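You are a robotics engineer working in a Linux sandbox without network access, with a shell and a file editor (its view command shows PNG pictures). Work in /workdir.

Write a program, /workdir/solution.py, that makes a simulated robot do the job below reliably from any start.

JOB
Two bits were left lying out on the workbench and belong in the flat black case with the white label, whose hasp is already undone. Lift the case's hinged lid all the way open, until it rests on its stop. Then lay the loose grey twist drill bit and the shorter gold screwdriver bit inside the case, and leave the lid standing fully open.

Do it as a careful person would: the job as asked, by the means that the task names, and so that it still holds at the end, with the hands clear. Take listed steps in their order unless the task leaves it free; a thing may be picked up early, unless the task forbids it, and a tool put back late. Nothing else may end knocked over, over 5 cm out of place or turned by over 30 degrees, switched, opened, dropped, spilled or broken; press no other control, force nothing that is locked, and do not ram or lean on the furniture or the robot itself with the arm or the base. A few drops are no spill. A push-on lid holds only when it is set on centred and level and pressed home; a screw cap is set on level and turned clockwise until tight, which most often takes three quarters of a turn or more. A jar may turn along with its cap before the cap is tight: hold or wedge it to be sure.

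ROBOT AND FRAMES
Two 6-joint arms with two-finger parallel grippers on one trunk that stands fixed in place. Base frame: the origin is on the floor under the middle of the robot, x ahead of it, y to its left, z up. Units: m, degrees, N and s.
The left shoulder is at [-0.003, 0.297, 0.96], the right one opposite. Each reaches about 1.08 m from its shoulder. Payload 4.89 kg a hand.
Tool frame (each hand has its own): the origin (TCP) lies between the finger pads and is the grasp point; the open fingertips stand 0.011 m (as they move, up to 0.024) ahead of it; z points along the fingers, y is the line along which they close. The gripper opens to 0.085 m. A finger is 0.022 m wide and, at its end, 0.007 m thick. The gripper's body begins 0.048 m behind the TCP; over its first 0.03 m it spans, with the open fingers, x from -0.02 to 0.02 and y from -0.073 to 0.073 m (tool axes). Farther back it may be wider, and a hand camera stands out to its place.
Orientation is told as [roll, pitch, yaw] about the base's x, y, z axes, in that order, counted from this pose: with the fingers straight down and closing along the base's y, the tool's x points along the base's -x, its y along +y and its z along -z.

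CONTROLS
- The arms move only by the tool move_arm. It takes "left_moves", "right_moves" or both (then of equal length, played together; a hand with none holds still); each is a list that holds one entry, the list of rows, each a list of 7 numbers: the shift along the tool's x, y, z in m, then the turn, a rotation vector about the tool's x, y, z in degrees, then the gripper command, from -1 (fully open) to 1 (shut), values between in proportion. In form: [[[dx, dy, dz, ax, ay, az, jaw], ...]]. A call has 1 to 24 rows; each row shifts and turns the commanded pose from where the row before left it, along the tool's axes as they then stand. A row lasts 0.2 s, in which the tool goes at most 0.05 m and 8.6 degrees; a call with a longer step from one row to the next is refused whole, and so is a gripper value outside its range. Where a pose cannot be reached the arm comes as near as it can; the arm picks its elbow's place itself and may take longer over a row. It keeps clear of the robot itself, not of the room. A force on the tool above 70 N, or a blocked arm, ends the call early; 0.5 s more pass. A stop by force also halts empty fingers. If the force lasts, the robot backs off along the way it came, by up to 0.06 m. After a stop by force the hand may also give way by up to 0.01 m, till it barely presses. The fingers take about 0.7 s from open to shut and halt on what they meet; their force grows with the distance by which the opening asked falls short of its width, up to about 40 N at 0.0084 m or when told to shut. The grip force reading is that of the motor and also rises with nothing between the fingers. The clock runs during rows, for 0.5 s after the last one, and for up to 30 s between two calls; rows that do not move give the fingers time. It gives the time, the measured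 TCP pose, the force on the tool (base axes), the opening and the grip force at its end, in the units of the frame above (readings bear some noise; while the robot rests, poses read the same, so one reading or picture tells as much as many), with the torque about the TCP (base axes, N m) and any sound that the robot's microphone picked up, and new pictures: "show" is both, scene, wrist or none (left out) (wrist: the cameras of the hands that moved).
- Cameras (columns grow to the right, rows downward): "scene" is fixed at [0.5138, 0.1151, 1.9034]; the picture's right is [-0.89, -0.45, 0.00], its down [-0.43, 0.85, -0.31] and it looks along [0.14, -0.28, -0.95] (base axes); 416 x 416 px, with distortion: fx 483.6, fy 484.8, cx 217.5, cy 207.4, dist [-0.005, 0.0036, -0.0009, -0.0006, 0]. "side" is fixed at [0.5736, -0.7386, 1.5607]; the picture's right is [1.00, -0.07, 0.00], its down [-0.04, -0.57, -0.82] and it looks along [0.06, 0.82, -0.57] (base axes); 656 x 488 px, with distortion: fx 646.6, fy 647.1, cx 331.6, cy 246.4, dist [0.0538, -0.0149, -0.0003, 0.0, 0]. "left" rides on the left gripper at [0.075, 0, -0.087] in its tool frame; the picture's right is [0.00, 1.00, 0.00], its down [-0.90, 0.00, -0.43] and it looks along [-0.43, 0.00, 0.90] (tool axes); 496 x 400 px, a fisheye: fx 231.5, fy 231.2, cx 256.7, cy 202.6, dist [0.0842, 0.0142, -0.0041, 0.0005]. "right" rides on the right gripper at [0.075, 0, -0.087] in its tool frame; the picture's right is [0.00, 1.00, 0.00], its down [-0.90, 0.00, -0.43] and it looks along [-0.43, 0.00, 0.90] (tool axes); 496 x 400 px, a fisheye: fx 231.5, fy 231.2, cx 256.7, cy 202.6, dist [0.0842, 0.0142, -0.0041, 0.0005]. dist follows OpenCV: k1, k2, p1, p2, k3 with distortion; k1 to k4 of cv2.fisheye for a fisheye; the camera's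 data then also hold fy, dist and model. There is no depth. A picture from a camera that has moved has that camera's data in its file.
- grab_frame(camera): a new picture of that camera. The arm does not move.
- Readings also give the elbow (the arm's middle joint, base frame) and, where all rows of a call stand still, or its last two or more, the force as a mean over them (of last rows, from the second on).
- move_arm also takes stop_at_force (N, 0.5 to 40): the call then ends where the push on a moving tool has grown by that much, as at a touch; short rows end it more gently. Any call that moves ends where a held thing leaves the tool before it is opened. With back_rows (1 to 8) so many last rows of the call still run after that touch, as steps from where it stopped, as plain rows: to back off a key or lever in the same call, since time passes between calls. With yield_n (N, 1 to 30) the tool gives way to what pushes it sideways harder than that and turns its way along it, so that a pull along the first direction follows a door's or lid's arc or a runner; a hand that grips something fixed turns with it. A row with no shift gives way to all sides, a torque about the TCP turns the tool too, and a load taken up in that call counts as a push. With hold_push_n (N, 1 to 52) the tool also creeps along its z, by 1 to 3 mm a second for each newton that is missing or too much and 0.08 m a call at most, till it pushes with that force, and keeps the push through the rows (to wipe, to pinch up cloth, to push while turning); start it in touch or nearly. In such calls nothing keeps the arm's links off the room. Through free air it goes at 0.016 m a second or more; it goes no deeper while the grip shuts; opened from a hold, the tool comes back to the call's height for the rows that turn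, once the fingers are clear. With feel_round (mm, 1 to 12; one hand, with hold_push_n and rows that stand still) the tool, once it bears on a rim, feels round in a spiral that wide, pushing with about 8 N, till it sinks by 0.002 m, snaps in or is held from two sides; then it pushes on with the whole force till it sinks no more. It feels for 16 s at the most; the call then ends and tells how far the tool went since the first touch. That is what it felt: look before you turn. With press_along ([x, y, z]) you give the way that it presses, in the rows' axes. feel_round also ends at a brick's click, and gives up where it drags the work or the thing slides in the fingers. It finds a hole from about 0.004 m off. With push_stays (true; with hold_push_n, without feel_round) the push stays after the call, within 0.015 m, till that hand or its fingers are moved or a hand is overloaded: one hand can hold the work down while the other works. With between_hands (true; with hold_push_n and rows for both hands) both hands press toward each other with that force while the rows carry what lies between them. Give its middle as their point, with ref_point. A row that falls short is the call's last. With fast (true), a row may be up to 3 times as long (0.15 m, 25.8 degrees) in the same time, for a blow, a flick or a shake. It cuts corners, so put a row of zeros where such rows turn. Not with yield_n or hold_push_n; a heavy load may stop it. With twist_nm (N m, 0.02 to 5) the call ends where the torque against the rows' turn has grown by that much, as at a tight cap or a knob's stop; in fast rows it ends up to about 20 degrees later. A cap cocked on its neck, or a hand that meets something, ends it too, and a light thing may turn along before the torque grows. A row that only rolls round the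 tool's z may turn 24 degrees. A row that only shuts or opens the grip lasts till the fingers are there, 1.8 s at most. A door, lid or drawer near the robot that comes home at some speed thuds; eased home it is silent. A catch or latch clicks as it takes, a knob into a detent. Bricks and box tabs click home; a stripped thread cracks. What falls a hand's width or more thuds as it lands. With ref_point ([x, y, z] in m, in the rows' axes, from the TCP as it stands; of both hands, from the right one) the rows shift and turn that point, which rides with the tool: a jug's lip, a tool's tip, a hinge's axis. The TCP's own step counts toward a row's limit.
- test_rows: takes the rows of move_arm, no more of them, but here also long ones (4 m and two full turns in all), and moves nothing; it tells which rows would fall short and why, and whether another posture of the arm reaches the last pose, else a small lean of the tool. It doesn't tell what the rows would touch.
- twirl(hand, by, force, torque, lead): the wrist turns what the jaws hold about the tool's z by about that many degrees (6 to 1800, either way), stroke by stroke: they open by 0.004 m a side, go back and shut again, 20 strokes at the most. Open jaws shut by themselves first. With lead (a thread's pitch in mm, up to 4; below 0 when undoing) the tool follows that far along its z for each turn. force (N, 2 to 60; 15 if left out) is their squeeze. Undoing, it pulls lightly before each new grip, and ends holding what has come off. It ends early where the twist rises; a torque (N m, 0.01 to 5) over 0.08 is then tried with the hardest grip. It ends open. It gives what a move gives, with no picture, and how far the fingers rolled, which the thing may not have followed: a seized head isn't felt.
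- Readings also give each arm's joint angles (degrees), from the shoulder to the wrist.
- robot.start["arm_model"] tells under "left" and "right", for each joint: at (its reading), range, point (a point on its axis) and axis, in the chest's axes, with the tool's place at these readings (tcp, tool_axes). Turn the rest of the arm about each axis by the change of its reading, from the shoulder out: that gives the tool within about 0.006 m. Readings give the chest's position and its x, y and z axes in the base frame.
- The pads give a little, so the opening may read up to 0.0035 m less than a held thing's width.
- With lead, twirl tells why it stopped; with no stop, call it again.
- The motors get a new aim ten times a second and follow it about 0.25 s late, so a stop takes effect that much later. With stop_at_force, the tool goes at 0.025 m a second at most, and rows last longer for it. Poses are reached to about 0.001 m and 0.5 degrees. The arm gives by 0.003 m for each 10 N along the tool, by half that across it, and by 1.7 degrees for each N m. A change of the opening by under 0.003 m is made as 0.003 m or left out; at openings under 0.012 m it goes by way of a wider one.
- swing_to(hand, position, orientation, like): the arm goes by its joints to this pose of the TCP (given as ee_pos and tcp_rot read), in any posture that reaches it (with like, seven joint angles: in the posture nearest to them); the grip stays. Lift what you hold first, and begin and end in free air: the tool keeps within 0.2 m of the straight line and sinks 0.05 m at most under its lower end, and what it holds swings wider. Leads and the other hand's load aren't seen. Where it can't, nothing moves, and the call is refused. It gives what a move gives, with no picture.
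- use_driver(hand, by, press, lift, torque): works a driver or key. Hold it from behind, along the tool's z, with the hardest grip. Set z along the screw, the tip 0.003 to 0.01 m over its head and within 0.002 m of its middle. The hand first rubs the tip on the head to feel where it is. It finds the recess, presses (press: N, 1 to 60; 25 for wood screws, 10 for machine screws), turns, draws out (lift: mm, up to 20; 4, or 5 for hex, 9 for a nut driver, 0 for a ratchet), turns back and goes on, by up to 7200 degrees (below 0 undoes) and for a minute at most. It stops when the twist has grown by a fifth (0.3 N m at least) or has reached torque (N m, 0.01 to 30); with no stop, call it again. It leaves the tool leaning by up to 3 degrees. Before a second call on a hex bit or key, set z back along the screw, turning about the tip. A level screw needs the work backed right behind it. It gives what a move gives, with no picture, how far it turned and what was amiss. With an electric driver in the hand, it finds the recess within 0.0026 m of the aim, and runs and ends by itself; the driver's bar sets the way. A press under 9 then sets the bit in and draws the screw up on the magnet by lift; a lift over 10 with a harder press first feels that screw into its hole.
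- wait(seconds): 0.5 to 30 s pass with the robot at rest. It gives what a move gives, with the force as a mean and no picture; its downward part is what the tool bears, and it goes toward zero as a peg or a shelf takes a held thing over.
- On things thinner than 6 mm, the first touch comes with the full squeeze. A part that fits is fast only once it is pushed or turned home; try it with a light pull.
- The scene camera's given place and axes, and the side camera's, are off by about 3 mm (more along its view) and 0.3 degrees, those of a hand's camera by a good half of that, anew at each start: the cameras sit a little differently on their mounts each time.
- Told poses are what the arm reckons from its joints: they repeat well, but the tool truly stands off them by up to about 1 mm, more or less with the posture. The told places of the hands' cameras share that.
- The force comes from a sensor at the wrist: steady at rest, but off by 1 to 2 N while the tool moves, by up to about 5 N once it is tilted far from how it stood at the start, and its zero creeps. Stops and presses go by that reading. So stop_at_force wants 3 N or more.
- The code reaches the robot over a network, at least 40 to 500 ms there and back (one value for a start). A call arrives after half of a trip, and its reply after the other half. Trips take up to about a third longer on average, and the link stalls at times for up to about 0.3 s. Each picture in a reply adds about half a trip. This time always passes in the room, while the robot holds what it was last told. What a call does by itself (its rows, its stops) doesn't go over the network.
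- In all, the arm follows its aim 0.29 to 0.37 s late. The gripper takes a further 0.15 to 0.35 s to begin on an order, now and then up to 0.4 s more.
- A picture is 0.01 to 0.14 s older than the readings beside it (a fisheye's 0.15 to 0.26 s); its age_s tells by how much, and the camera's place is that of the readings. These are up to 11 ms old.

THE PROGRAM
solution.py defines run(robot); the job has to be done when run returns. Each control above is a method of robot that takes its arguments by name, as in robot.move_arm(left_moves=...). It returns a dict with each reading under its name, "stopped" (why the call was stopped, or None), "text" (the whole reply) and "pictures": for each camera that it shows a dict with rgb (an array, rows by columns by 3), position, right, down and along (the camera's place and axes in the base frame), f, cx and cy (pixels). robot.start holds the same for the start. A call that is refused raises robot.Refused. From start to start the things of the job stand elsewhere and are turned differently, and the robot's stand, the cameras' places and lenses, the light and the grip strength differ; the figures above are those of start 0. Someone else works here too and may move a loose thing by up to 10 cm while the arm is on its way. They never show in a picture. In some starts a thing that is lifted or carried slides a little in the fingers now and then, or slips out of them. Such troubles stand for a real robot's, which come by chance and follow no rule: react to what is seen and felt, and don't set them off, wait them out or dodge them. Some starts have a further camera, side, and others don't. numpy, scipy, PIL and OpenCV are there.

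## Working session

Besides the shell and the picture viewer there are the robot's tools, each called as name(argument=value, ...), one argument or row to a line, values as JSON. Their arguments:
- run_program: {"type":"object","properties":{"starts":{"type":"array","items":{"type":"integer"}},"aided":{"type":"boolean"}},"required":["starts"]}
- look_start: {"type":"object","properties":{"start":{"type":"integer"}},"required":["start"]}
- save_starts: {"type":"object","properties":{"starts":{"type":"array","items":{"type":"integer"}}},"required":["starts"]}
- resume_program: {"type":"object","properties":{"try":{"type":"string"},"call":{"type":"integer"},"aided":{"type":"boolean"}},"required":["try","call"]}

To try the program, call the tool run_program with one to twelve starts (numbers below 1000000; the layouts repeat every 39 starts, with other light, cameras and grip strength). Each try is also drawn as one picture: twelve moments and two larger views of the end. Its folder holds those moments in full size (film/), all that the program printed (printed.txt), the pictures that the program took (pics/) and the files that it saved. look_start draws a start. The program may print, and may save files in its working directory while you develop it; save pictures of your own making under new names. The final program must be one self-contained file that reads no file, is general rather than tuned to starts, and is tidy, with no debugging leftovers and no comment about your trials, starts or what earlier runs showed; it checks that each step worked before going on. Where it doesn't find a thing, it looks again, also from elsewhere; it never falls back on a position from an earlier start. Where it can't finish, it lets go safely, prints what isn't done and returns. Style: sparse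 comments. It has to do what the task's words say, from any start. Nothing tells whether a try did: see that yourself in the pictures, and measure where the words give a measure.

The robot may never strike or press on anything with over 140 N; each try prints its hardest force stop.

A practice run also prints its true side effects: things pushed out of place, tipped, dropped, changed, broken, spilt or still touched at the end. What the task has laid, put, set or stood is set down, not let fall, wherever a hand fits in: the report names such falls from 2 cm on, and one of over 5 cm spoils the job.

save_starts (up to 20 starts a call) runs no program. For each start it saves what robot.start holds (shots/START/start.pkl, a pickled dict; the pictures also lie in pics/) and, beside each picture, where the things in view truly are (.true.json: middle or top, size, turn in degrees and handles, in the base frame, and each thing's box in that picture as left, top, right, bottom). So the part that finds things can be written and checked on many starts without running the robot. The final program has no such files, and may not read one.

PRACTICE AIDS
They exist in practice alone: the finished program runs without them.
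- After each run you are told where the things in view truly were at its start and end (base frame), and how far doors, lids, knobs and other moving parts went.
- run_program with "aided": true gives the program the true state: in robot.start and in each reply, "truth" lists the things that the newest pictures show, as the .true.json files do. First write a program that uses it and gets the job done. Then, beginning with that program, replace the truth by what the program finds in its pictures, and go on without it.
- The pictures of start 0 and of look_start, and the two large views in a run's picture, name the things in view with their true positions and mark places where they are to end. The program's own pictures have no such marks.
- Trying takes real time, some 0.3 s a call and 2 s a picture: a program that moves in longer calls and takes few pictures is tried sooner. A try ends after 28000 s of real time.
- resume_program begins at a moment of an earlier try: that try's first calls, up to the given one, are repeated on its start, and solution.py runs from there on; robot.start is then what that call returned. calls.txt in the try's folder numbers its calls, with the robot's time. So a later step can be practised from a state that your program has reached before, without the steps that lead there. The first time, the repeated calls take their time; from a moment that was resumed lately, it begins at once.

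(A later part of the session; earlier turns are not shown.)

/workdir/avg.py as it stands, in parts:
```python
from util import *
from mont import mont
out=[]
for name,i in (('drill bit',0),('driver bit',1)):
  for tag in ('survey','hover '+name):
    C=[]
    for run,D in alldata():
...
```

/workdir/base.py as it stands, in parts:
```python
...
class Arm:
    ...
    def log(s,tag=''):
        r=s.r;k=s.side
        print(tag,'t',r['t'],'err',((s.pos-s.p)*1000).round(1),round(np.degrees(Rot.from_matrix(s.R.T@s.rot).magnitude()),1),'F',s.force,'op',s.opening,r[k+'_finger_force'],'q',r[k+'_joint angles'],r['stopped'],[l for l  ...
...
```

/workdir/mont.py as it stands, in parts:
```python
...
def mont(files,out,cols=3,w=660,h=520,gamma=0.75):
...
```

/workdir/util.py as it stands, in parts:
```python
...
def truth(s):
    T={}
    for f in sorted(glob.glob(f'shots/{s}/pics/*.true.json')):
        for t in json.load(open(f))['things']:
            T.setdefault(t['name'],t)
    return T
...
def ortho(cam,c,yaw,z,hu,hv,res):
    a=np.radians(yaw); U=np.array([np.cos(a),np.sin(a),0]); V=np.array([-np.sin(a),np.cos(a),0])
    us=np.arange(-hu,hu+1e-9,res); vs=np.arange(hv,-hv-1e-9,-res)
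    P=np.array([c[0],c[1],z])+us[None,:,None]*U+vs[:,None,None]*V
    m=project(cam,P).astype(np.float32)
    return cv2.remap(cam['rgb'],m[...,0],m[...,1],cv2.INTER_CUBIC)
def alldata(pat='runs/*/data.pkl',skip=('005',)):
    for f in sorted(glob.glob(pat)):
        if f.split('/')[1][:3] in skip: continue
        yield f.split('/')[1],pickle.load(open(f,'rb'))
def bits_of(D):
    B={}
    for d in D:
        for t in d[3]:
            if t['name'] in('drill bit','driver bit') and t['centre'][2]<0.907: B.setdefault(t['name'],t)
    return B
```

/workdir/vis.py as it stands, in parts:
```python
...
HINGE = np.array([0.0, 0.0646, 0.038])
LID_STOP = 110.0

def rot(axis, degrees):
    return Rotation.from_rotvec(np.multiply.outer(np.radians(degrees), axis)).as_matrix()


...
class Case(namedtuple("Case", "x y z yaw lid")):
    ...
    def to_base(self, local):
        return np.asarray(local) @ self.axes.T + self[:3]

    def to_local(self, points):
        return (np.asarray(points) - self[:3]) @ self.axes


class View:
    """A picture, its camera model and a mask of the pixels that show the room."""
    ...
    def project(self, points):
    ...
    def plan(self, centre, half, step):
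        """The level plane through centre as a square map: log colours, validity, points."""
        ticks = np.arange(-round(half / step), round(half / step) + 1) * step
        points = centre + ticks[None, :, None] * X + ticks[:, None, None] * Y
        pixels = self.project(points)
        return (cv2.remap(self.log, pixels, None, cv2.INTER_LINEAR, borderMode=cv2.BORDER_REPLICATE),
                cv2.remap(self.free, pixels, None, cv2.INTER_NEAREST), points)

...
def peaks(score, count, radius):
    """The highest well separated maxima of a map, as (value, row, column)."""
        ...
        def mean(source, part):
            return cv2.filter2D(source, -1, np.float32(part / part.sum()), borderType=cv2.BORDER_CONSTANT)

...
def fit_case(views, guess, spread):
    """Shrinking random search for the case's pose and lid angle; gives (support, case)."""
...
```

View /workdir/v/a.png

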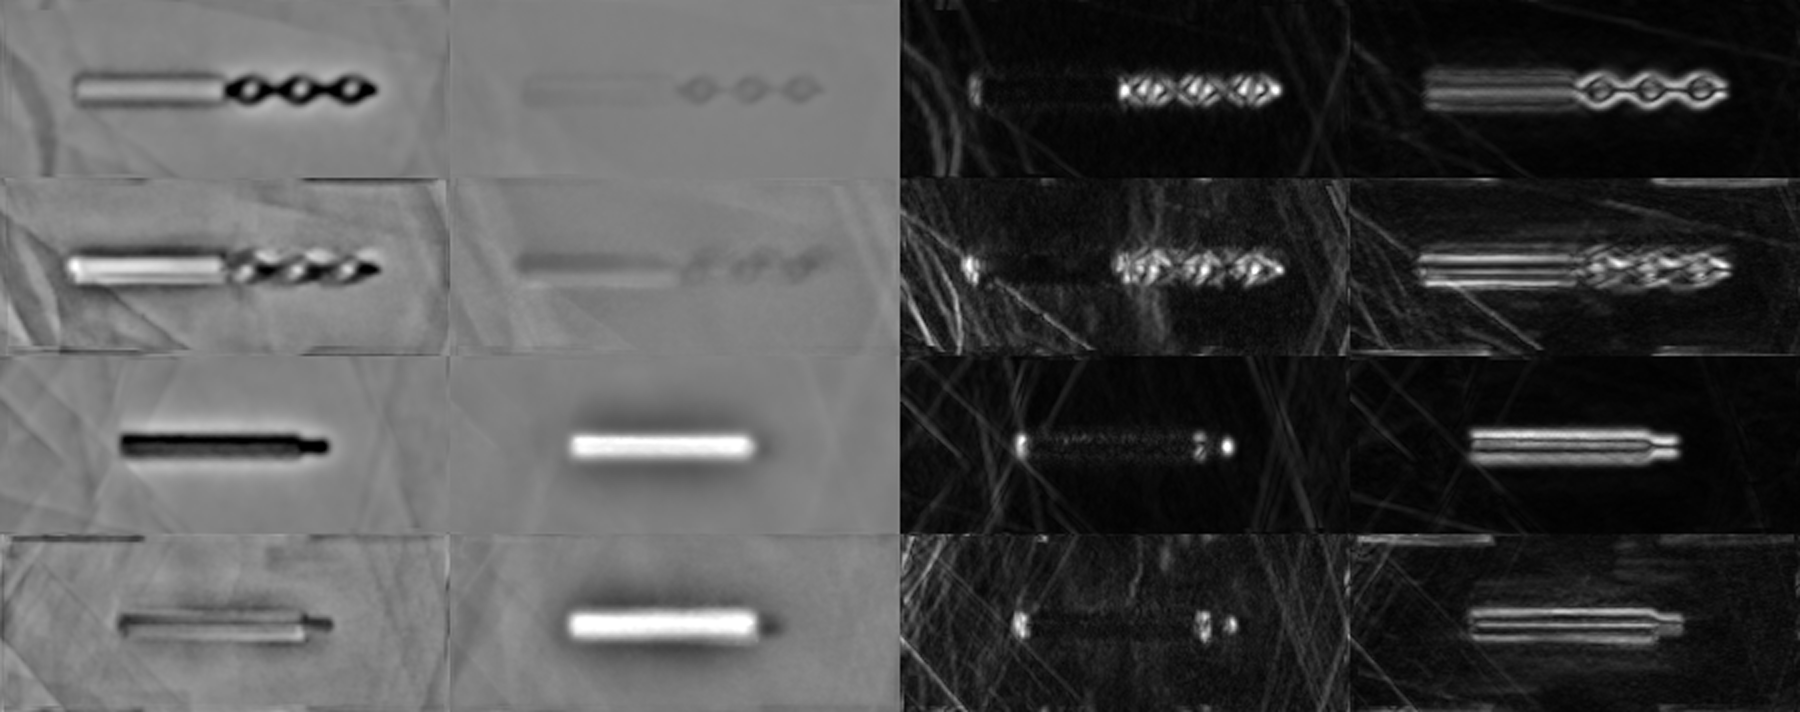

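```bash
cd /workdir && cat > bits.py <<'E'


def strip(plane, u0, u1, v0, v1):
    """For each cell of a 1 mm map, the mean over a rectangle given relative to it."""
    return np.roll(cv2.blur(plane, (u1 - u0 + 1, v1 - v0 + 1)), (-((v0 + v1 + 1) // 2), -((u0 + u1 + 1) // 2)), (0, 1))


def ridge(plane, u0, u1, core):
    """How much a piece of line stands out over the stronger of its two flanks."""
    flank = strip(plane, u0, u1, -2, 2)
    return strip(plane, u0, u1, -core, core) - np.maximum(np.roll(flank, core + 5, 0), np.roll(flank, -core - 5, 0))


def all_of(*scores):
    return (np.mean(scores, 0) + np.min(scores, 0)) / 2


def gold_bit_score(grey, warmth):
    """A warm bar, 45 mm long, that does not go on beyond its ends."""
    bar = all_of(*(ridge(warmth, u - 7, u + 7, 2) for u in (-15, 0, 15)))
    beyond = np.maximum(ridge(warmth, -34, -26, 2), ridge(warmth, 26, 34, 2))
    return bar - np.maximum(beyond, 0)


def drill_bit_score(grey, warmth):
    """Three glinting twists in line with a smooth shank, 75 mm in all."""
    across, along = (g / (g + 0.04) for g in np.abs(np.gradient(grey)))
    flute = all_of(*(ridge(along, u - 6, u + 6, 3) for u in (6, 19, 32)))
    shank = all_of(*(ridge(across - along, u - 8, u + 8, 4) for u in (-28, -11)))
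    spot = strip(grey, -1, 1, -2, 2)
    glint = spot - np.maximum(np.roll(spot, 4, 1), np.roll(spot, -4, 1))
    glint = all_of(*(np.roll(glint, -u, 1) for u in (7, 19, 32)))
    return np.cbrt(np.maximum(flute, 0) * np.maximum(shank + 0.05, 0) * np.clip(glint + 0.03, 0, 0.3))


def spot_bits(view, score, centre, half, allowed=None, yaws=range(0, 360, 6)):
    image, valid, points = view.plan(centre, half + 0.04, 0.001)
    planes = np.dstack([image.mean(2), image[..., 0] - image[..., 2], valid])
    planes = cv2.GaussianBlur(planes, (0, 0), 0.6)
    size, middle = valid.shape, (len(valid) - 1) / 2
    scores = []
    for yaw in yaws:
        turn = cv2.getRotationMatrix2D((middle, middle), yaw, 1)
        grey, warmth, seen = cv2.split(cv2.warpAffine(planes, turn, size))
        turned = score(grey, warmth) * (strip(seen, -34, 34, -6, 6) > 0.95)
        scores.append(cv2.warpAffine(turned, turn, size, flags=cv2.INTER_LINEAR | cv2.WARP_INVERSE_MAP))
    keep = np.linalg.norm(points - centre, axis=-1) < half
    if allowed:
        keep &= allowed(points)
    best = np.argmax(scores, 0)
    return [(value, points[row, col], yaws[best[row, col]]) for value, row, col in peaks(np.max(scores, 0) * keep, 3, 25)]
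E
cat > tbits.py <<'E'
from util import *
import time,sys
exec(open('vis.py').read()+open('bits.py').read())
from multiprocessing import Pool
cv2.setNumThreads(1)
def job(a):
    run,d,name,b,c=a
    v=View(d[2],d[4:7]); P=np.array(b['centre']); f=drill_bit_score if name=='drill bit' else gold_bit_score
    if name!='drill bit': P=P-0.0035*rot(Z,b['yaw'])[:,0]
    def allowed(p):
        l=np.abs(c.to_local(p)); return (l[...,0]>.1)|(l[...,1]>.065)
    t0=time.time()
    if d[0]=='survey': C=spot_bits(v,f,np.array([*(d[4][:2]),P[2]]),0.3,allowed)
    else: C=spot_bits(v,f,P+[0.002,0.001,0],0.12,allowed)
    e=[np.linalg.norm(p-P) for _,p,_ in C]
    g=[i for i in range(3) if e[i]<0.008]; bad=[i for i in range(3) if e[i]>=0.008]
    er=((C[g[0]][1]-P)@rot(Z,b['yaw'])*1000)[:2] if g else [99,99]
    return d[0]+' / '+name,run,C[g[0]][0] if g else 0,C[bad[0]][0],*er,(C[g[0]][2]-b['yaw']+90)%180-90 if g else 99,*(C[bad[0]][1]-c[:3])[:2],time.time()-t0
J=[]
for run,D in alldata():
    B=bits_of(D); t=[t for d in D for t in d[3] if t['name']=='drill bit case' and 'top' in t][0]; c=Case(*t['top'][:2],.9,t['yaw'],110)
    sv=[d for d in D if d[0]=='survey']
    J+=[(run,sv[0],'drill bit',B['drill bit'],c),(run,sv[0],'driver bit',B['driver bit'],c),(run,sv[1],'driver bit',B['driver bit'],c)]
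    J+=[(run,d,n,B[n],c) for d in D for n in B if d[0] in('hover '+n,'low '+n)]
R=Pool(8).map(job,J)
np.set_printoptions(precision=2,suppress=True,linewidth=200)
for k in sorted({r[0] for r in R}):
    a=np.array([r[2:] for r in R if r[0]==k]); print(k,'\n true',np.sort(a[:,0]),'\n false',np.sort(a[:,1])[-6:],'at',a[np.argsort(-a[:,1])[:3],5:7].ravel(),'err',np.abs(a[:,2:5]).max(0),a[:,2:5].mean(0),'t',a[:,7].max().round(1))
E
nproc; time python3 tbits.py
```

```text
2
hover drill bit / drill bit 
 true [0.   0.13 0.15 0.17 0.18 0.2  0.22 0.22 0.23 0.26 0.26 0.28] 
 false [0.11 0.12 0.12 0.18 0.18 0.2 ] at [-0.14 -0.05 -0.2  -0.12 -0.15 -0.04] err [99. 99. 99.] [8.19 7.99 8.  ] t 1.6
hover driver bit / driver bit 
 true [0.27 0.44 0.44 0.54 0.57 0.58 0.59 0.62 0.62 0.66 0.67 0.7 ] 
 false [0.2  0.2  0.21 0.21 0.22 0.26] at [-0.23  0.03 -0.23  0.02 -0.21  0.12] err [4.12 2.54 5.  ] [ 0.14 -0.23  1.  ] t 1.4
low drill bit / drill bit 
 true [0.15 0.16 0.17 0.19 0.19 0.23 0.23 0.24 0.24 0.25 0.25 0.27] 
 false [0.12 0.12 0.13 0.13 0.2  0.21] at [-0.22 -0.1  -0.14 -0.05 -0.2  -0.15] err [4.66 4.   6.  ] [ 0.16  0.05 -0.33] t 1.7
low driver bit / driver bit 
 true [0.38 0.41 0.47 0.49 0.57 0.61 0.61 0.63 0.65 0.66 0.66 0.7 ] 
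 false [0.21 0.21 0.22 0.22 0.24 0.29] at [-0.23  0.03 -0.23  0.03 -0.21  0.15] err [3.01 2.54 3.  ] [-0.03 -0.4   0.  ] t 1.5
survey / drill bit 
 true [0.13 0.16 0.17 0.18 0.19 0.19 0.2  0.21 0.22 0.24 0.25 0.26] 
 false [0.1  0.11 0.11 0.14 0.18 0.21] at [-0.14 -0.05 -0.15 -0.05  0.07 -0.11] err [7.38 3.2  5.  ] [0.67 0.65 0.17] t 7.9
survey / driver bit 
 true [0.   0.   0.   0.36 0.36 0.37 0.37 0.38 0.42 0.44 0.47 0.48 0.5  0.51 0.52 0.54 0.54 0.56 0.57 0.57 0.58 0.58 0.64 0.64] 
 false [0.22 0.22 0.23 0.25 0.26 0.28] at [-0.25 -0.19 -0.24 -0.19 -0.25 -0.19] err [99. 99. 99.] [12.15 12.06 12.21] t 6.9
real	0m36.324s
user	1m6.211s
sys	0m4.658s
```

```bash
cd /workdir && python3 - <<'E'
s=open('tbits.py').read()
s=s.replace("    return d[0]+' / '+name,run,","""    gs=C[g[0]][0] if g else 0
    if gs<1.5*C[bad[0]][0]:
        im=np.vstack([ortho(d[2],P,b['yaw'],P[2],.09,.025,.0004),ortho(d[2],C[bad[0]][1],C[bad[0]][2],P[2],.09,.025,.0004)])[...,::-1].copy()
        cv2.putText(im,f'{run[4:]} {d[0]} {gs:.2f} {C[bad[0]][0]:.2f}',(3,14),0,.5,(0,255,255),1); cv2.imwrite(f'v/f_{run}_{d[0][:3]}_{name[:4]}_{d[4][1]:.2f}.png',im)
    return d[0]+' / '+name,run,""")
s=s.replace("R=Pool(8)","import os; os.system('rm -f v/f_*'); J=[j for j in J if len(sys.argv)<2 or sys.argv[1] in j[2]]\nR=Pool(2)")
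s+="\nfrom mont import mont\nF=[cv2.imread(f) for f in sorted(glob.glob('v/f_*'))]\nif F: mont(F,'v/a.jpg',4,451,254,0.8)\n"
open('tbits.py','w').write(s)
E
python3 tbits.py >/dev/null
```

```text
(no output)
```

View /workdir/v/a.jpg

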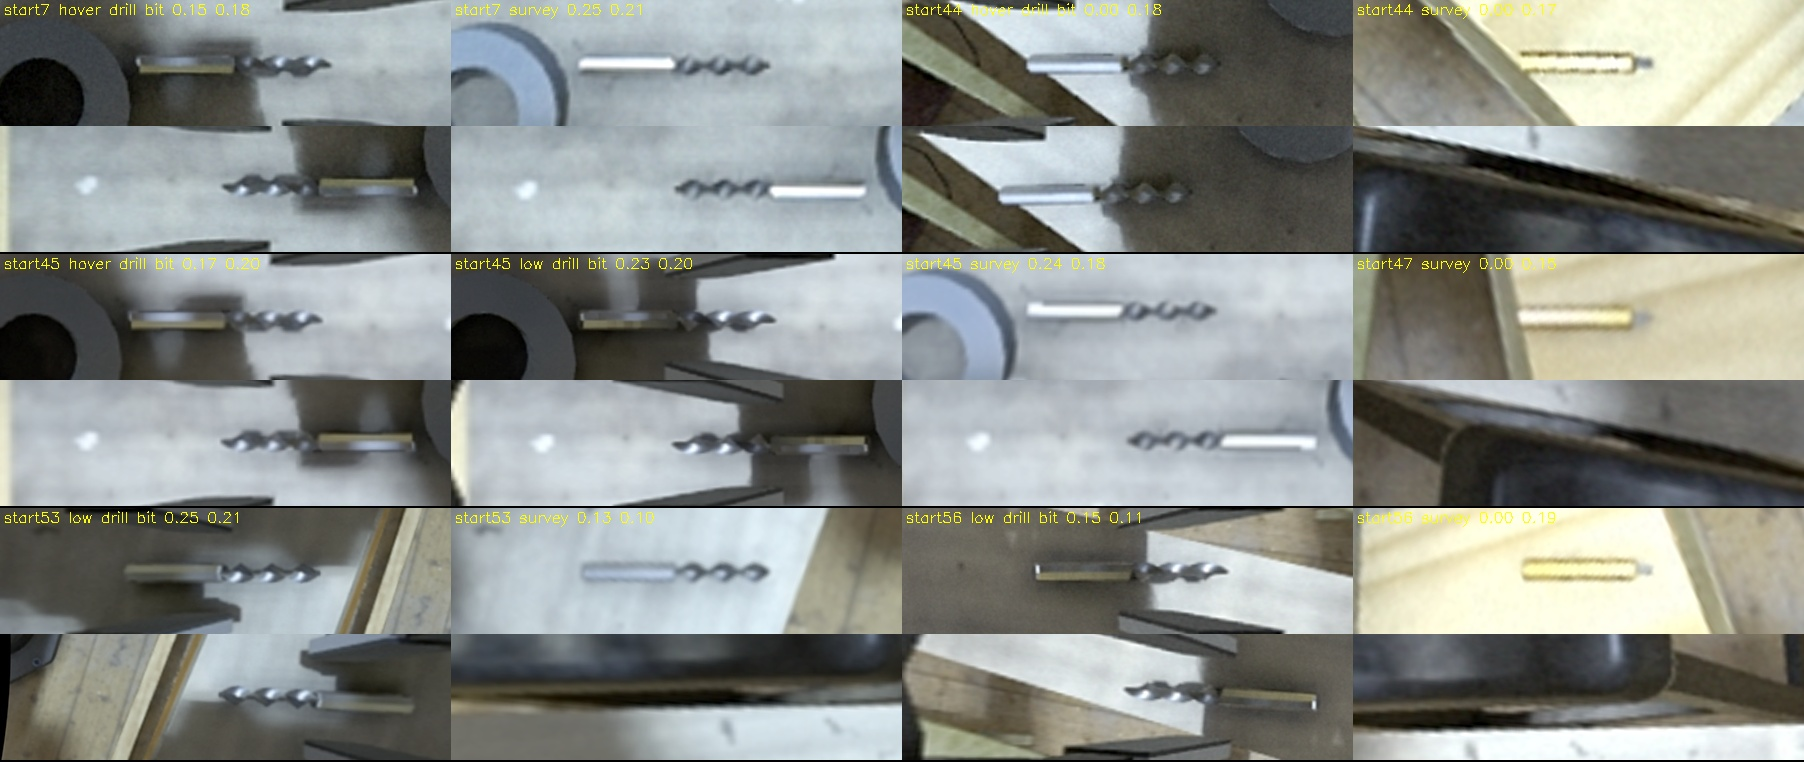

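```bash
cd /workdir && cat > terms.py <<'E'
from util import *
exec(open('vis.py').read()+open('bits.py').read())
np.set_printoptions(precision=2,suppress=True,linewidth=200)
for tag in ('survey','hover drill bit','low drill bit'):
  R=[]
  for run,D in alldata():
    b=bits_of(D)['drill bit']; d=[d for d in D if d[0]==tag][0]
    im=np.log(ortho(d[2],b['centre'],b['yaw'],b['centre'][2],0.08,0.03,0.001).astype(np.float32)+12)
    grey=cv2.GaussianBlur(im.mean(2),(0,0),0.7)
    across, along = (g / (g + 0.04) for g in np.abs(np.gradient(grey)))
    F=[ridge(along, u - 6, u + 6, 3) for u in (6, 19, 32)]
    S=[ridge(across - along, u - 8, u + 8, 4) for u in (-28, -11)]
    spot = strip(grey, -1, 1, -2, 2)
    glint = spot - np.maximum(np.roll(spot, 4, 1), np.roll(spot, -4, 1))
    G=[np.roll(glint, -u, 1) for u in (7, 19, 32)]
    T=np.dstack(F+S+G)[26:35,75:86]; s=T[...,:5].sum(2)+T[...,5:].sum(2)*.5; i=np.unravel_index(s.argmax(),s.shape)
    R.append([*T[i],i[0]-4,i[1]-5])
  print(tag);print(np.array(R).T)
E
python3 terms.py
```

```text
survey
[[ 0.52  0.47  0.5   0.46  0.46  0.42  0.34  0.51  0.49  0.41  0.31  0.37]
 [ 0.41  0.4   0.5   0.37  0.44  0.36  0.43  0.51  0.46  0.44  0.34  0.4 ]
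 [ 0.43  0.41  0.51  0.39  0.45  0.45  0.39  0.47  0.49  0.48  0.29  0.41]
 [ 0.32  0.3   0.24  0.27  0.28  0.32  0.15  0.16  0.24  0.24  0.28  0.25]
 [ 0.26  0.37  0.24  0.37  0.17  0.21  0.26  0.18  0.14  0.21  0.22  0.32]
 [ 0.2   0.13  0.26  0.1   0.18  0.06  0.01  0.28  0.21  0.15  0.11  0.05]
 [ 0.13  0.12  0.19  0.14  0.18  0.1   0.02  0.    0.22  0.14  0.01  0.04]
 [ 0.03  0.18  0.15  0.11  0.02  0.07 -0.05  0.01  0.03  0.02  0.05  0.07]
 [ 1.    1.   -1.   -3.    1.    0.    1.    1.    1.   -1.    0.    0.  ]
 [-2.   -2.    1.   -3.    1.    1.   -2.   -3.    1.    2.    0.   -3.  ]]
hover drill bit
[[ 0.09 -0.   -0.04  0.05  0.22  0.09  0.43  0.08  0.09  0.22  0.16  0.06]
 [ 0.25  0.44  0.32  0.45  0.14  0.1   0.43  0.35  0.28  0.05  0.48  0.28]
 [ 0.46  0.41  0.32  0.43  0.27  0.16  0.44  0.39  0.28  0.32  0.47  0.41]
 [ 0.39  0.16  0.51  0.24  0.14  0.3   0.1   0.08  0.36  0.31  0.2   0.2 ]
 [ 0.43 -0.08  0.34  0.04  0.29  0.21  0.2   0.09  0.36  0.54  0.17  0.3 ]
 [ 0.39  0.18 -0.06  0.12  0.48  0.52  0.25  0.16  0.31  0.46  0.29  0.35]
 [ 0.47  0.42  0.39  0.4   0.37  0.47  0.3   0.32  0.25  0.37  0.29  0.3 ]
 [ 0.25  0.16  0.39  0.1   0.19  0.17  0.16  0.19  0.27  0.22  0.22  0.25]
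 [ 1.    1.    0.    2.    0.    0.    1.    0.   -1.   -1.    0.   -1.  ]
 [-3.    3.   -1.   -1.    2.    2.   -3.    0.    0.    4.   -2.   -4.  ]]
low drill bit
[[ 0.08  0.08  0.07  0.12 -0.02  0.02  0.36  0.06  0.3   0.08  0.06  0.16]
 [ 0.16  0.36  0.27  0.42  0.21  0.31  0.31  0.41  0.37  0.29  0.31  0.17]
 [ 0.35  0.44  0.25  0.41  0.15  0.19  0.22  0.41  0.29  0.23  0.42  0.32]
 [ 0.35  0.06  0.47  0.01  0.42  0.4   0.32  0.06  0.32  0.19  0.31  0.4 ]
 [ 0.28  0.01  0.25  0.14  0.25  0.24  0.25  0.08  0.2   0.34  0.33  0.22]
 [ 0.43  0.19  0.34  0.18  0.2   0.42  0.41  0.33  0.41  0.1   0.49  0.5 ]
 [ 0.48  0.53  0.21  0.57  0.43  0.4   0.27  0.4   0.36  0.31  0.33  0.44]
 [ 0.3   0.34  0.43  0.18  0.28  0.23  0.24  0.23  0.25  0.19  0.24  0.27]
 [ 1.    1.    0.    2.    0.    0.    1.    0.   -1.   -3.    0.   -1.  ]
 [-3.    4.   -2.    0.    4.    3.   -3.    0.    0.    5.   -2.   -4.  ]]
```

```bash
cd /workdir && python3 - <<'E'
s=open('bits.py').read()
a=s.index('def drill_bit_score'); b=s.index('def spot_bits')
s=s[:a]+'''def drill_bit_score(grey, warmth):
    """Three glinting twists in line with a smooth shank, 75 mm in all."""
    rough = np.abs(np.gradient(grey, axis=1))
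    rough /= rough + 0.04
    spot = strip(grey, -1, 1, -2, 2)
    glint = np.clip(spot - np.maximum(np.roll(spot, 4, 1), np.roll(spot, -4, 1)), 0, 0.3)
    twist = ridge(rough, -6, 6, 3) + glint
    flute = all_of(*(np.roll(twist, -u, 1) for u in (6, 19, 32)))
    lines = np.hypot(*(np.gradient(strip(plane, -6, 6, 0, 0), axis=0) for plane in (grey, warmth)))
    smooth = ridge(lines / (lines + 0.03), -1, 1, 4) - np.maximum(ridge(rough, -5, 5, 3), 0)
    shank = all_of(*(np.roll(smooth, -u, 1) for u in (-30, -19, -8)))
    return np.sqrt(np.maximum(flute, 0) * np.maximum(shank, 0))


'''+s[b:]
open('bits.py','w').write(s)
E
python3 tbits.py drill
```

```text
hover drill bit / drill bit 
 true [0.   0.18 0.18 0.2  0.2  0.25 0.26 0.27 0.28 0.3  0.31 0.34] 
 false [0.19 0.21 0.21 0.21 0.23 0.24] at [-0.14 -0.05 -0.24 -0.18 -0.14 -0.04] err [99. 99. 99.] [8.74 7.88 9.  ] t 0.3
low drill bit / drill bit 
 true [0.   0.14 0.2  0.2  0.21 0.22 0.22 0.23 0.25 0.29 0.3  0.33] 
 false [0.19 0.19 0.19 0.19 0.21 0.25] at [-0.14 -0.07 -0.14 -0.05 -0.22 -0.07] err [99. 99. 99.] [7.94 8.04 8.92] t 0.3
survey / drill bit 
 true [0.23 0.25 0.26 0.26 0.28 0.29 0.3  0.3  0.3  0.36 0.37 0.41] 
 false [0.2  0.2  0.22 0.22 0.22 0.22] at [-0.14 -0.05 -0.15 -0.04 -0.31 -0.02] err [2.98 2.48 4.  ] [-0.58 -0.18  0.67] t 1.5
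```

```bash
cd /workdir && python3 - <<'E'
s=open('bits.py').read()
a=s.index('def drill_bit_score'); b=s.index('def spot_bits')
s=s[:a]+'''def drill_bit_score(grey, warmth):
    """Three glinting twists in line with a smooth shank, 75 mm in all."""
    across, along = (g / (g + 0.04) for g in np.abs(np.gradient(grey)))
    spot = strip(grey, -1, 1, -2, 2)
    glint = np.clip(spot - np.maximum(np.roll(spot, 4, 1), np.roll(spot, -4, 1)), 0, 0.25)
    twist = np.tanh((ridge(along, -6, 6, 3) + glint) / 0.4)
    smooth = np.tanh(ridge(across - along, -5, 5, 4) / 0.25)
    flute = all_of(*(np.roll(twist, -u, 1) for u in (6, 19, 32)))
    shank = np.mean([np.roll(smooth, -u, 1) for u in (-32, -20, -8)], 0)
    return flute * (1 + shank) / 2


'''+s[b:]
s=s.replace("3, 25)","3, 45)")
open('bits.py','w').write(s)
E
python3 tbits.py drill
```

```text
hover drill bit / drill bit 
 true [0.   0.   0.   0.43 0.55 0.6  0.6  0.64 0.65 0.67 0.69 0.72] 
 false [0.36 0.4  0.44 0.45 0.46 0.47] at [-0.15 -0.04 -0.14 -0.05 -0.2  -0.12] err [99. 99. 99.] [25.2  24.91 24.  ] t 0.2
low drill bit / drill bit 
 true [0.42 0.51 0.53 0.55 0.57 0.58 0.6  0.64 0.65 0.66 0.68 0.69] 
 false [0.29 0.3  0.31 0.31 0.32 0.33] at [-0.26 -0.17 -0.23 -0.01 -0.23 -0.06] err [5.29 3.   6.  ] [0.62 0.08 0.17] t 0.3
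survey / drill bit 
 true [0.52 0.56 0.59 0.63 0.63 0.65 0.69 0.69 0.71 0.72 0.76 0.78] 
 false [0.41 0.44 0.45 0.49 0.49 0.52] at [-0.26 -0.32 -0.26 -0.31 -0.06  0.21] err [6.82 3.2  5.  ] [0.69 0.11 0.17] t 1.2
```

```bash
cd /workdir && cat > tcase2.py <<'E'
from util import alldata,start,truth
from vis import *
import time,sys
rng=np.random.default_rng(1)
np.set_printoptions(precision=2,suppress=True,linewidth=170)
E={}
for run,D in alldata():
    for d in D:
        tag=d[0]
        c=[t for t in d[3] if t['name']=='drill bit case' and 'top' in t]; l=[t for t in d[3] if t['name']=='drill bit case lid']
        if not c or not l or d[1]!='right' or tag not in('shut','pre','half','open','placed drill bit'): continue
        T=np.array([*c[0]['top'][:2],0.9,c[0]['yaw'],l[0]['now']]); v=View(d[2],d[4:7])
        F=[fit_case([v],[*T[:4],a],(.005,.005,0,2,8 if a else 0)) for a in (0,20,45,65,90,110)]
        good=max(s for s,f in F if abs(f.lid-T[4])<4); bad=max(s for s,f in F if abs(f.lid-T[4])>=4)
        sh=[]
        for k in range(3):
            a=rng.uniform(0,6.3); r=rng.uniform(.02,.08); s,f=fit_case([v],T+[r*np.cos(a),r*np.sin(a),0,0,0],(.005,.005,0,2,8 if T[4]>1 else 0))
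            if np.hypot(*(np.array(f)-T)[:2])>.008: sh.append(s)
        ink=0
        if tag=='shut':
            case=Case(*T); grid = np.stack(np.meshgrid(np.r_[-46:-32, 33:47], np.arange(8, 20), [50]), -1)[:, :, 0] / 1000
            ink = [np.abs(np.diff(cv2.remap(v.log, v.project(case.to_base(grid * (1, s, 1))), None,cv2.INTER_LINEAR), axis=1)).mean() for s in (-1, 1)]; ink=ink[0]/ink[1]
        E.setdefault(tag,[]).append([good,bad,max(sh),ink])
for k,e in E.items(): e=np.array(e); print(k,'good',e[:,0].min().round(2),'wrong lid, shifted',e[:,1:3].max(0),'margin',(e[:,0]-e[:,1]).min().round(2),'ink',e[:,3].min().round(2))
for s in range(40): print(s,tuple(float(x) for x in np.round(np.array(truth(s)['drill bit case lid']['centre'][:2])-[.805,-.046],2)),end='; ')
E
python3 tcase2.py & python3 tcase.py coarse > /tmp/c.txt; wait; cat /tmp/c.txt
```

```text
scene 
 [[  0.      0.776   0.001 -68.      0.231   0.001  -0.027 -68.006]
 [  1.27    0.835   0.001 -68.      0.251   0.001  -0.014  -4.891]
 [  2.119   1.009   0.006  -2.      0.607   0.005   0.003   0.004]
 [  2.948   1.599   0.534  -2.      0.658   0.543   0.014   6.615]
 [  3.096   1.978   0.581  -2.      0.673   0.589   0.026 112.317]]
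side 
 [[ 1.712  0.896  0.001 -2.     0.503  0.001 -0.014 -1.686]
 [ 1.928  0.93   0.001 -2.     0.535  0.001 -0.012 -0.528]
 [ 2.49   1.311  0.005 -2.     0.565  0.006 -0.003  0.052]
 [ 3.026  1.718  0.009 -1.7    0.612  0.013  0.003  0.505]
 [ 3.048  1.833  0.009  4.     0.623  0.015  0.008  0.616]]
right 
 [[   0.       0.816    0.01   -68.       0.125    0.011   -0.056 -141.561]
 [   0.       0.845    0.313  -68.       0.128    0.324   -0.039 -104.468]
 [   0.       0.954    0.48    43.       0.222    0.473    0.01   -64.024]
 [   0.       1.34     0.55   106.       0.317    0.556    0.04   107.393]
 [   1.731    1.488    0.571  106.       0.456    0.573    0.049  122.785]]Traceback (most recent call last):
  File "/workdir/tcase2.py", line 23, in <module>
    E.setdefault(tag,[]).append([good,bad,max(sh),ink])
                                          ~~~^^^^
ValueError: max() iterable argument is empty
```

```bash
cd /workdir && sed -i 's/max(sh),ink/max(sh,default=0),ink/' tcase2.py && python3 tcase2.py
```

```text
shut good 0.54 wrong lid, shifted [0.29 0.39] margin 0.26 ink 31.46
pre good 0.41 wrong lid, shifted [0.27 0.34] margin 0.15 ink 0.0
half good 0.49 wrong lid, shifted [0.35 0.37] margin 0.16 ink 0.0
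open good 0.4 wrong lid, shifted [0.38 0.27] margin 0.07 ink 0.0
placed drill bit good 0.45 wrong lid, shifted [0.47 0.34] margin 0.01 ink 0.0
0 (0.0, 0.0); 1 (0.0, 0.05); 2 (0.05, 0.0); 3 (0.05, 0.0); 4 (0.0, 0.0); 5 (-0.05, 0.05); 6 (-0.05, 0.1); 7 (0.0, 0.1); 8 (0.05, 0.0); 9 (-0.05, 0.05); 10 (0.05, 0.0); 11 (0.0, 0.05); 12 (0.0, 0.05); 13 (-0.05, 0.05); 14 (-0.05, 0.05); 15 (0.0, 0.05); 16 (0.0, 0.0); 17 (-0.05, 0.05); 18 (0.0, 0.05); 19 (0.0, 0.05); 20 (0.0, 0.1); 21 (0.05, 0.0); 22 (-0.05, 0.05); 23 (0.0, 0.1); 24 (-0.05, 0.05); 25 (0.0, 0.1); 26 (0.0, 0.0); 27 (-0.05, 0.05); 28 (0.0, 0.05); 29 (-0.05, 0.05); 30 (0.0, 0.1); 31 (0.0, 0.0); 32 (0.05, 0.0); 33 (0.0, 0.05); 34 (0.0, 0.05); 35 (-0.05, 0.05); 36 (0.0, 0.05); 37 (0.0, 0.1); 38 (0.0, 0.05); 39 (0.0, 0.0); 
```

```bash
cd /workdir && cat >> vis.py <<'E'


def track_case(view, case, lids):
    """Measure a case that was seen before; None if it is not within about 10 cm."""
    def refine(guess):
        return fit_case([view], guess, (0.005, 0.005, 0, 2, 8 if guess.lid else 0))

    support, found = max(refine(case._replace(lid=lid)) for lid in lids)
    if support < FIRM_FIT:
        wide = [fit_case([view], found._replace(x=case.x + dx, y=case.y + dy, lid=case.lid), (0.02, 0.02, 0, 10, 0))
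                for dx, dy in product((-0.09, -0.045, 0, 0.045, 0.09), repeat=2)]
        support, found = max([(support, found)] + [refine(guess) for _, guess in sorted(wide)[-3:]])
    return found if support > FAIR_FIT else None
E
sed -i 's/^LID_STOP = 110.0/LID_STOP = 110.0\nFAIR_FIT, FIRM_FIT = 0.36, 0.42/' vis.py
cat > tcase3.py <<'E'
from util import alldata
from vis import *
import time
rng=np.random.default_rng(1)
for run,D in list(alldata())[::2]:
    for d in D:
        tag=d[0]
        c=[t for t in d[3] if t['name']=='drill bit case' and 'top' in t]; l=[t for t in d[3] if t['name']=='drill bit case lid']
        if not c or not l or d[1]!='right' or tag not in('shut','pre','half','open'): continue
        T=np.array([*c[0]['top'][:2],0.9,c[0]['yaw'],l[0]['now']]); v=View(d[2],d[4:7])
        a=rng.uniform(0,6.3); r=rng.uniform(.04,.1); t0=time.time()
        f=track_case(v,Case(*(T+[r*np.cos(a),r*np.sin(a),0,rng.uniform(-20,20),0])),(T[4],))
        print(tag,None if f is None else ((np.array(f)-T)*[1000,1000,0,1,1]).round(),round(time.time()-t0,1),end=' | ')
    print()
E
python3 tcase3.py
```

```text
shut [0. 0. 0. 0. 0.] 3.9 | pre [1. 0. 0. 0. 0.] 3.5 | half [-1. -0. -0. -0.  0.] 4.2 | open [-1. -0.  0. -1. -1.] 4.7 | 
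shut [-0.  1.  0.  0. -0.] 3.2 | pre [ 2. -1.  0. -0.  0.] 3.1 | half [-1. -0. -0. -0.  0.] 4.7 | open [-1. -0.  0.  0. -2.] 4.8 | 
shut [-2. -0.  0. -0.  0.] 3.3 | pre [-2. -1.  0. -0.  0.] 3.3 | half [-3. -1.  0. -0.  0.] 4.3 | open [-3. -1. -0. -0. -1.] 4.8 | 
shut [ 0.  2.  0.  0. -0.] 3.4 | pre [ 0.  2. -0.  0. -0.] 3.5 | half [-1.  2.  0.  0.  0.] 4.1 | open [-1.  1. -0. -0. -2.] 4.8 | 
shut [-2.  1. -0. -0. -0.] 3.5 | pre [-0.  0.  0. -0. -0.] 3.2 | half [-3.  1. -0. -1.  0.] 4.4 | open [-3.  0. -0. -1.  2.] 4.7 | 
shut [-3.  1.  0. -1. -0.] 3.1 | pre [-1.  1.  0. -1.  0.] 2.8 | half [-3.  2. -0. -0.  0.] 4.3 | open [-3.  1. -0. -1.  2.] 4.8 | 
```

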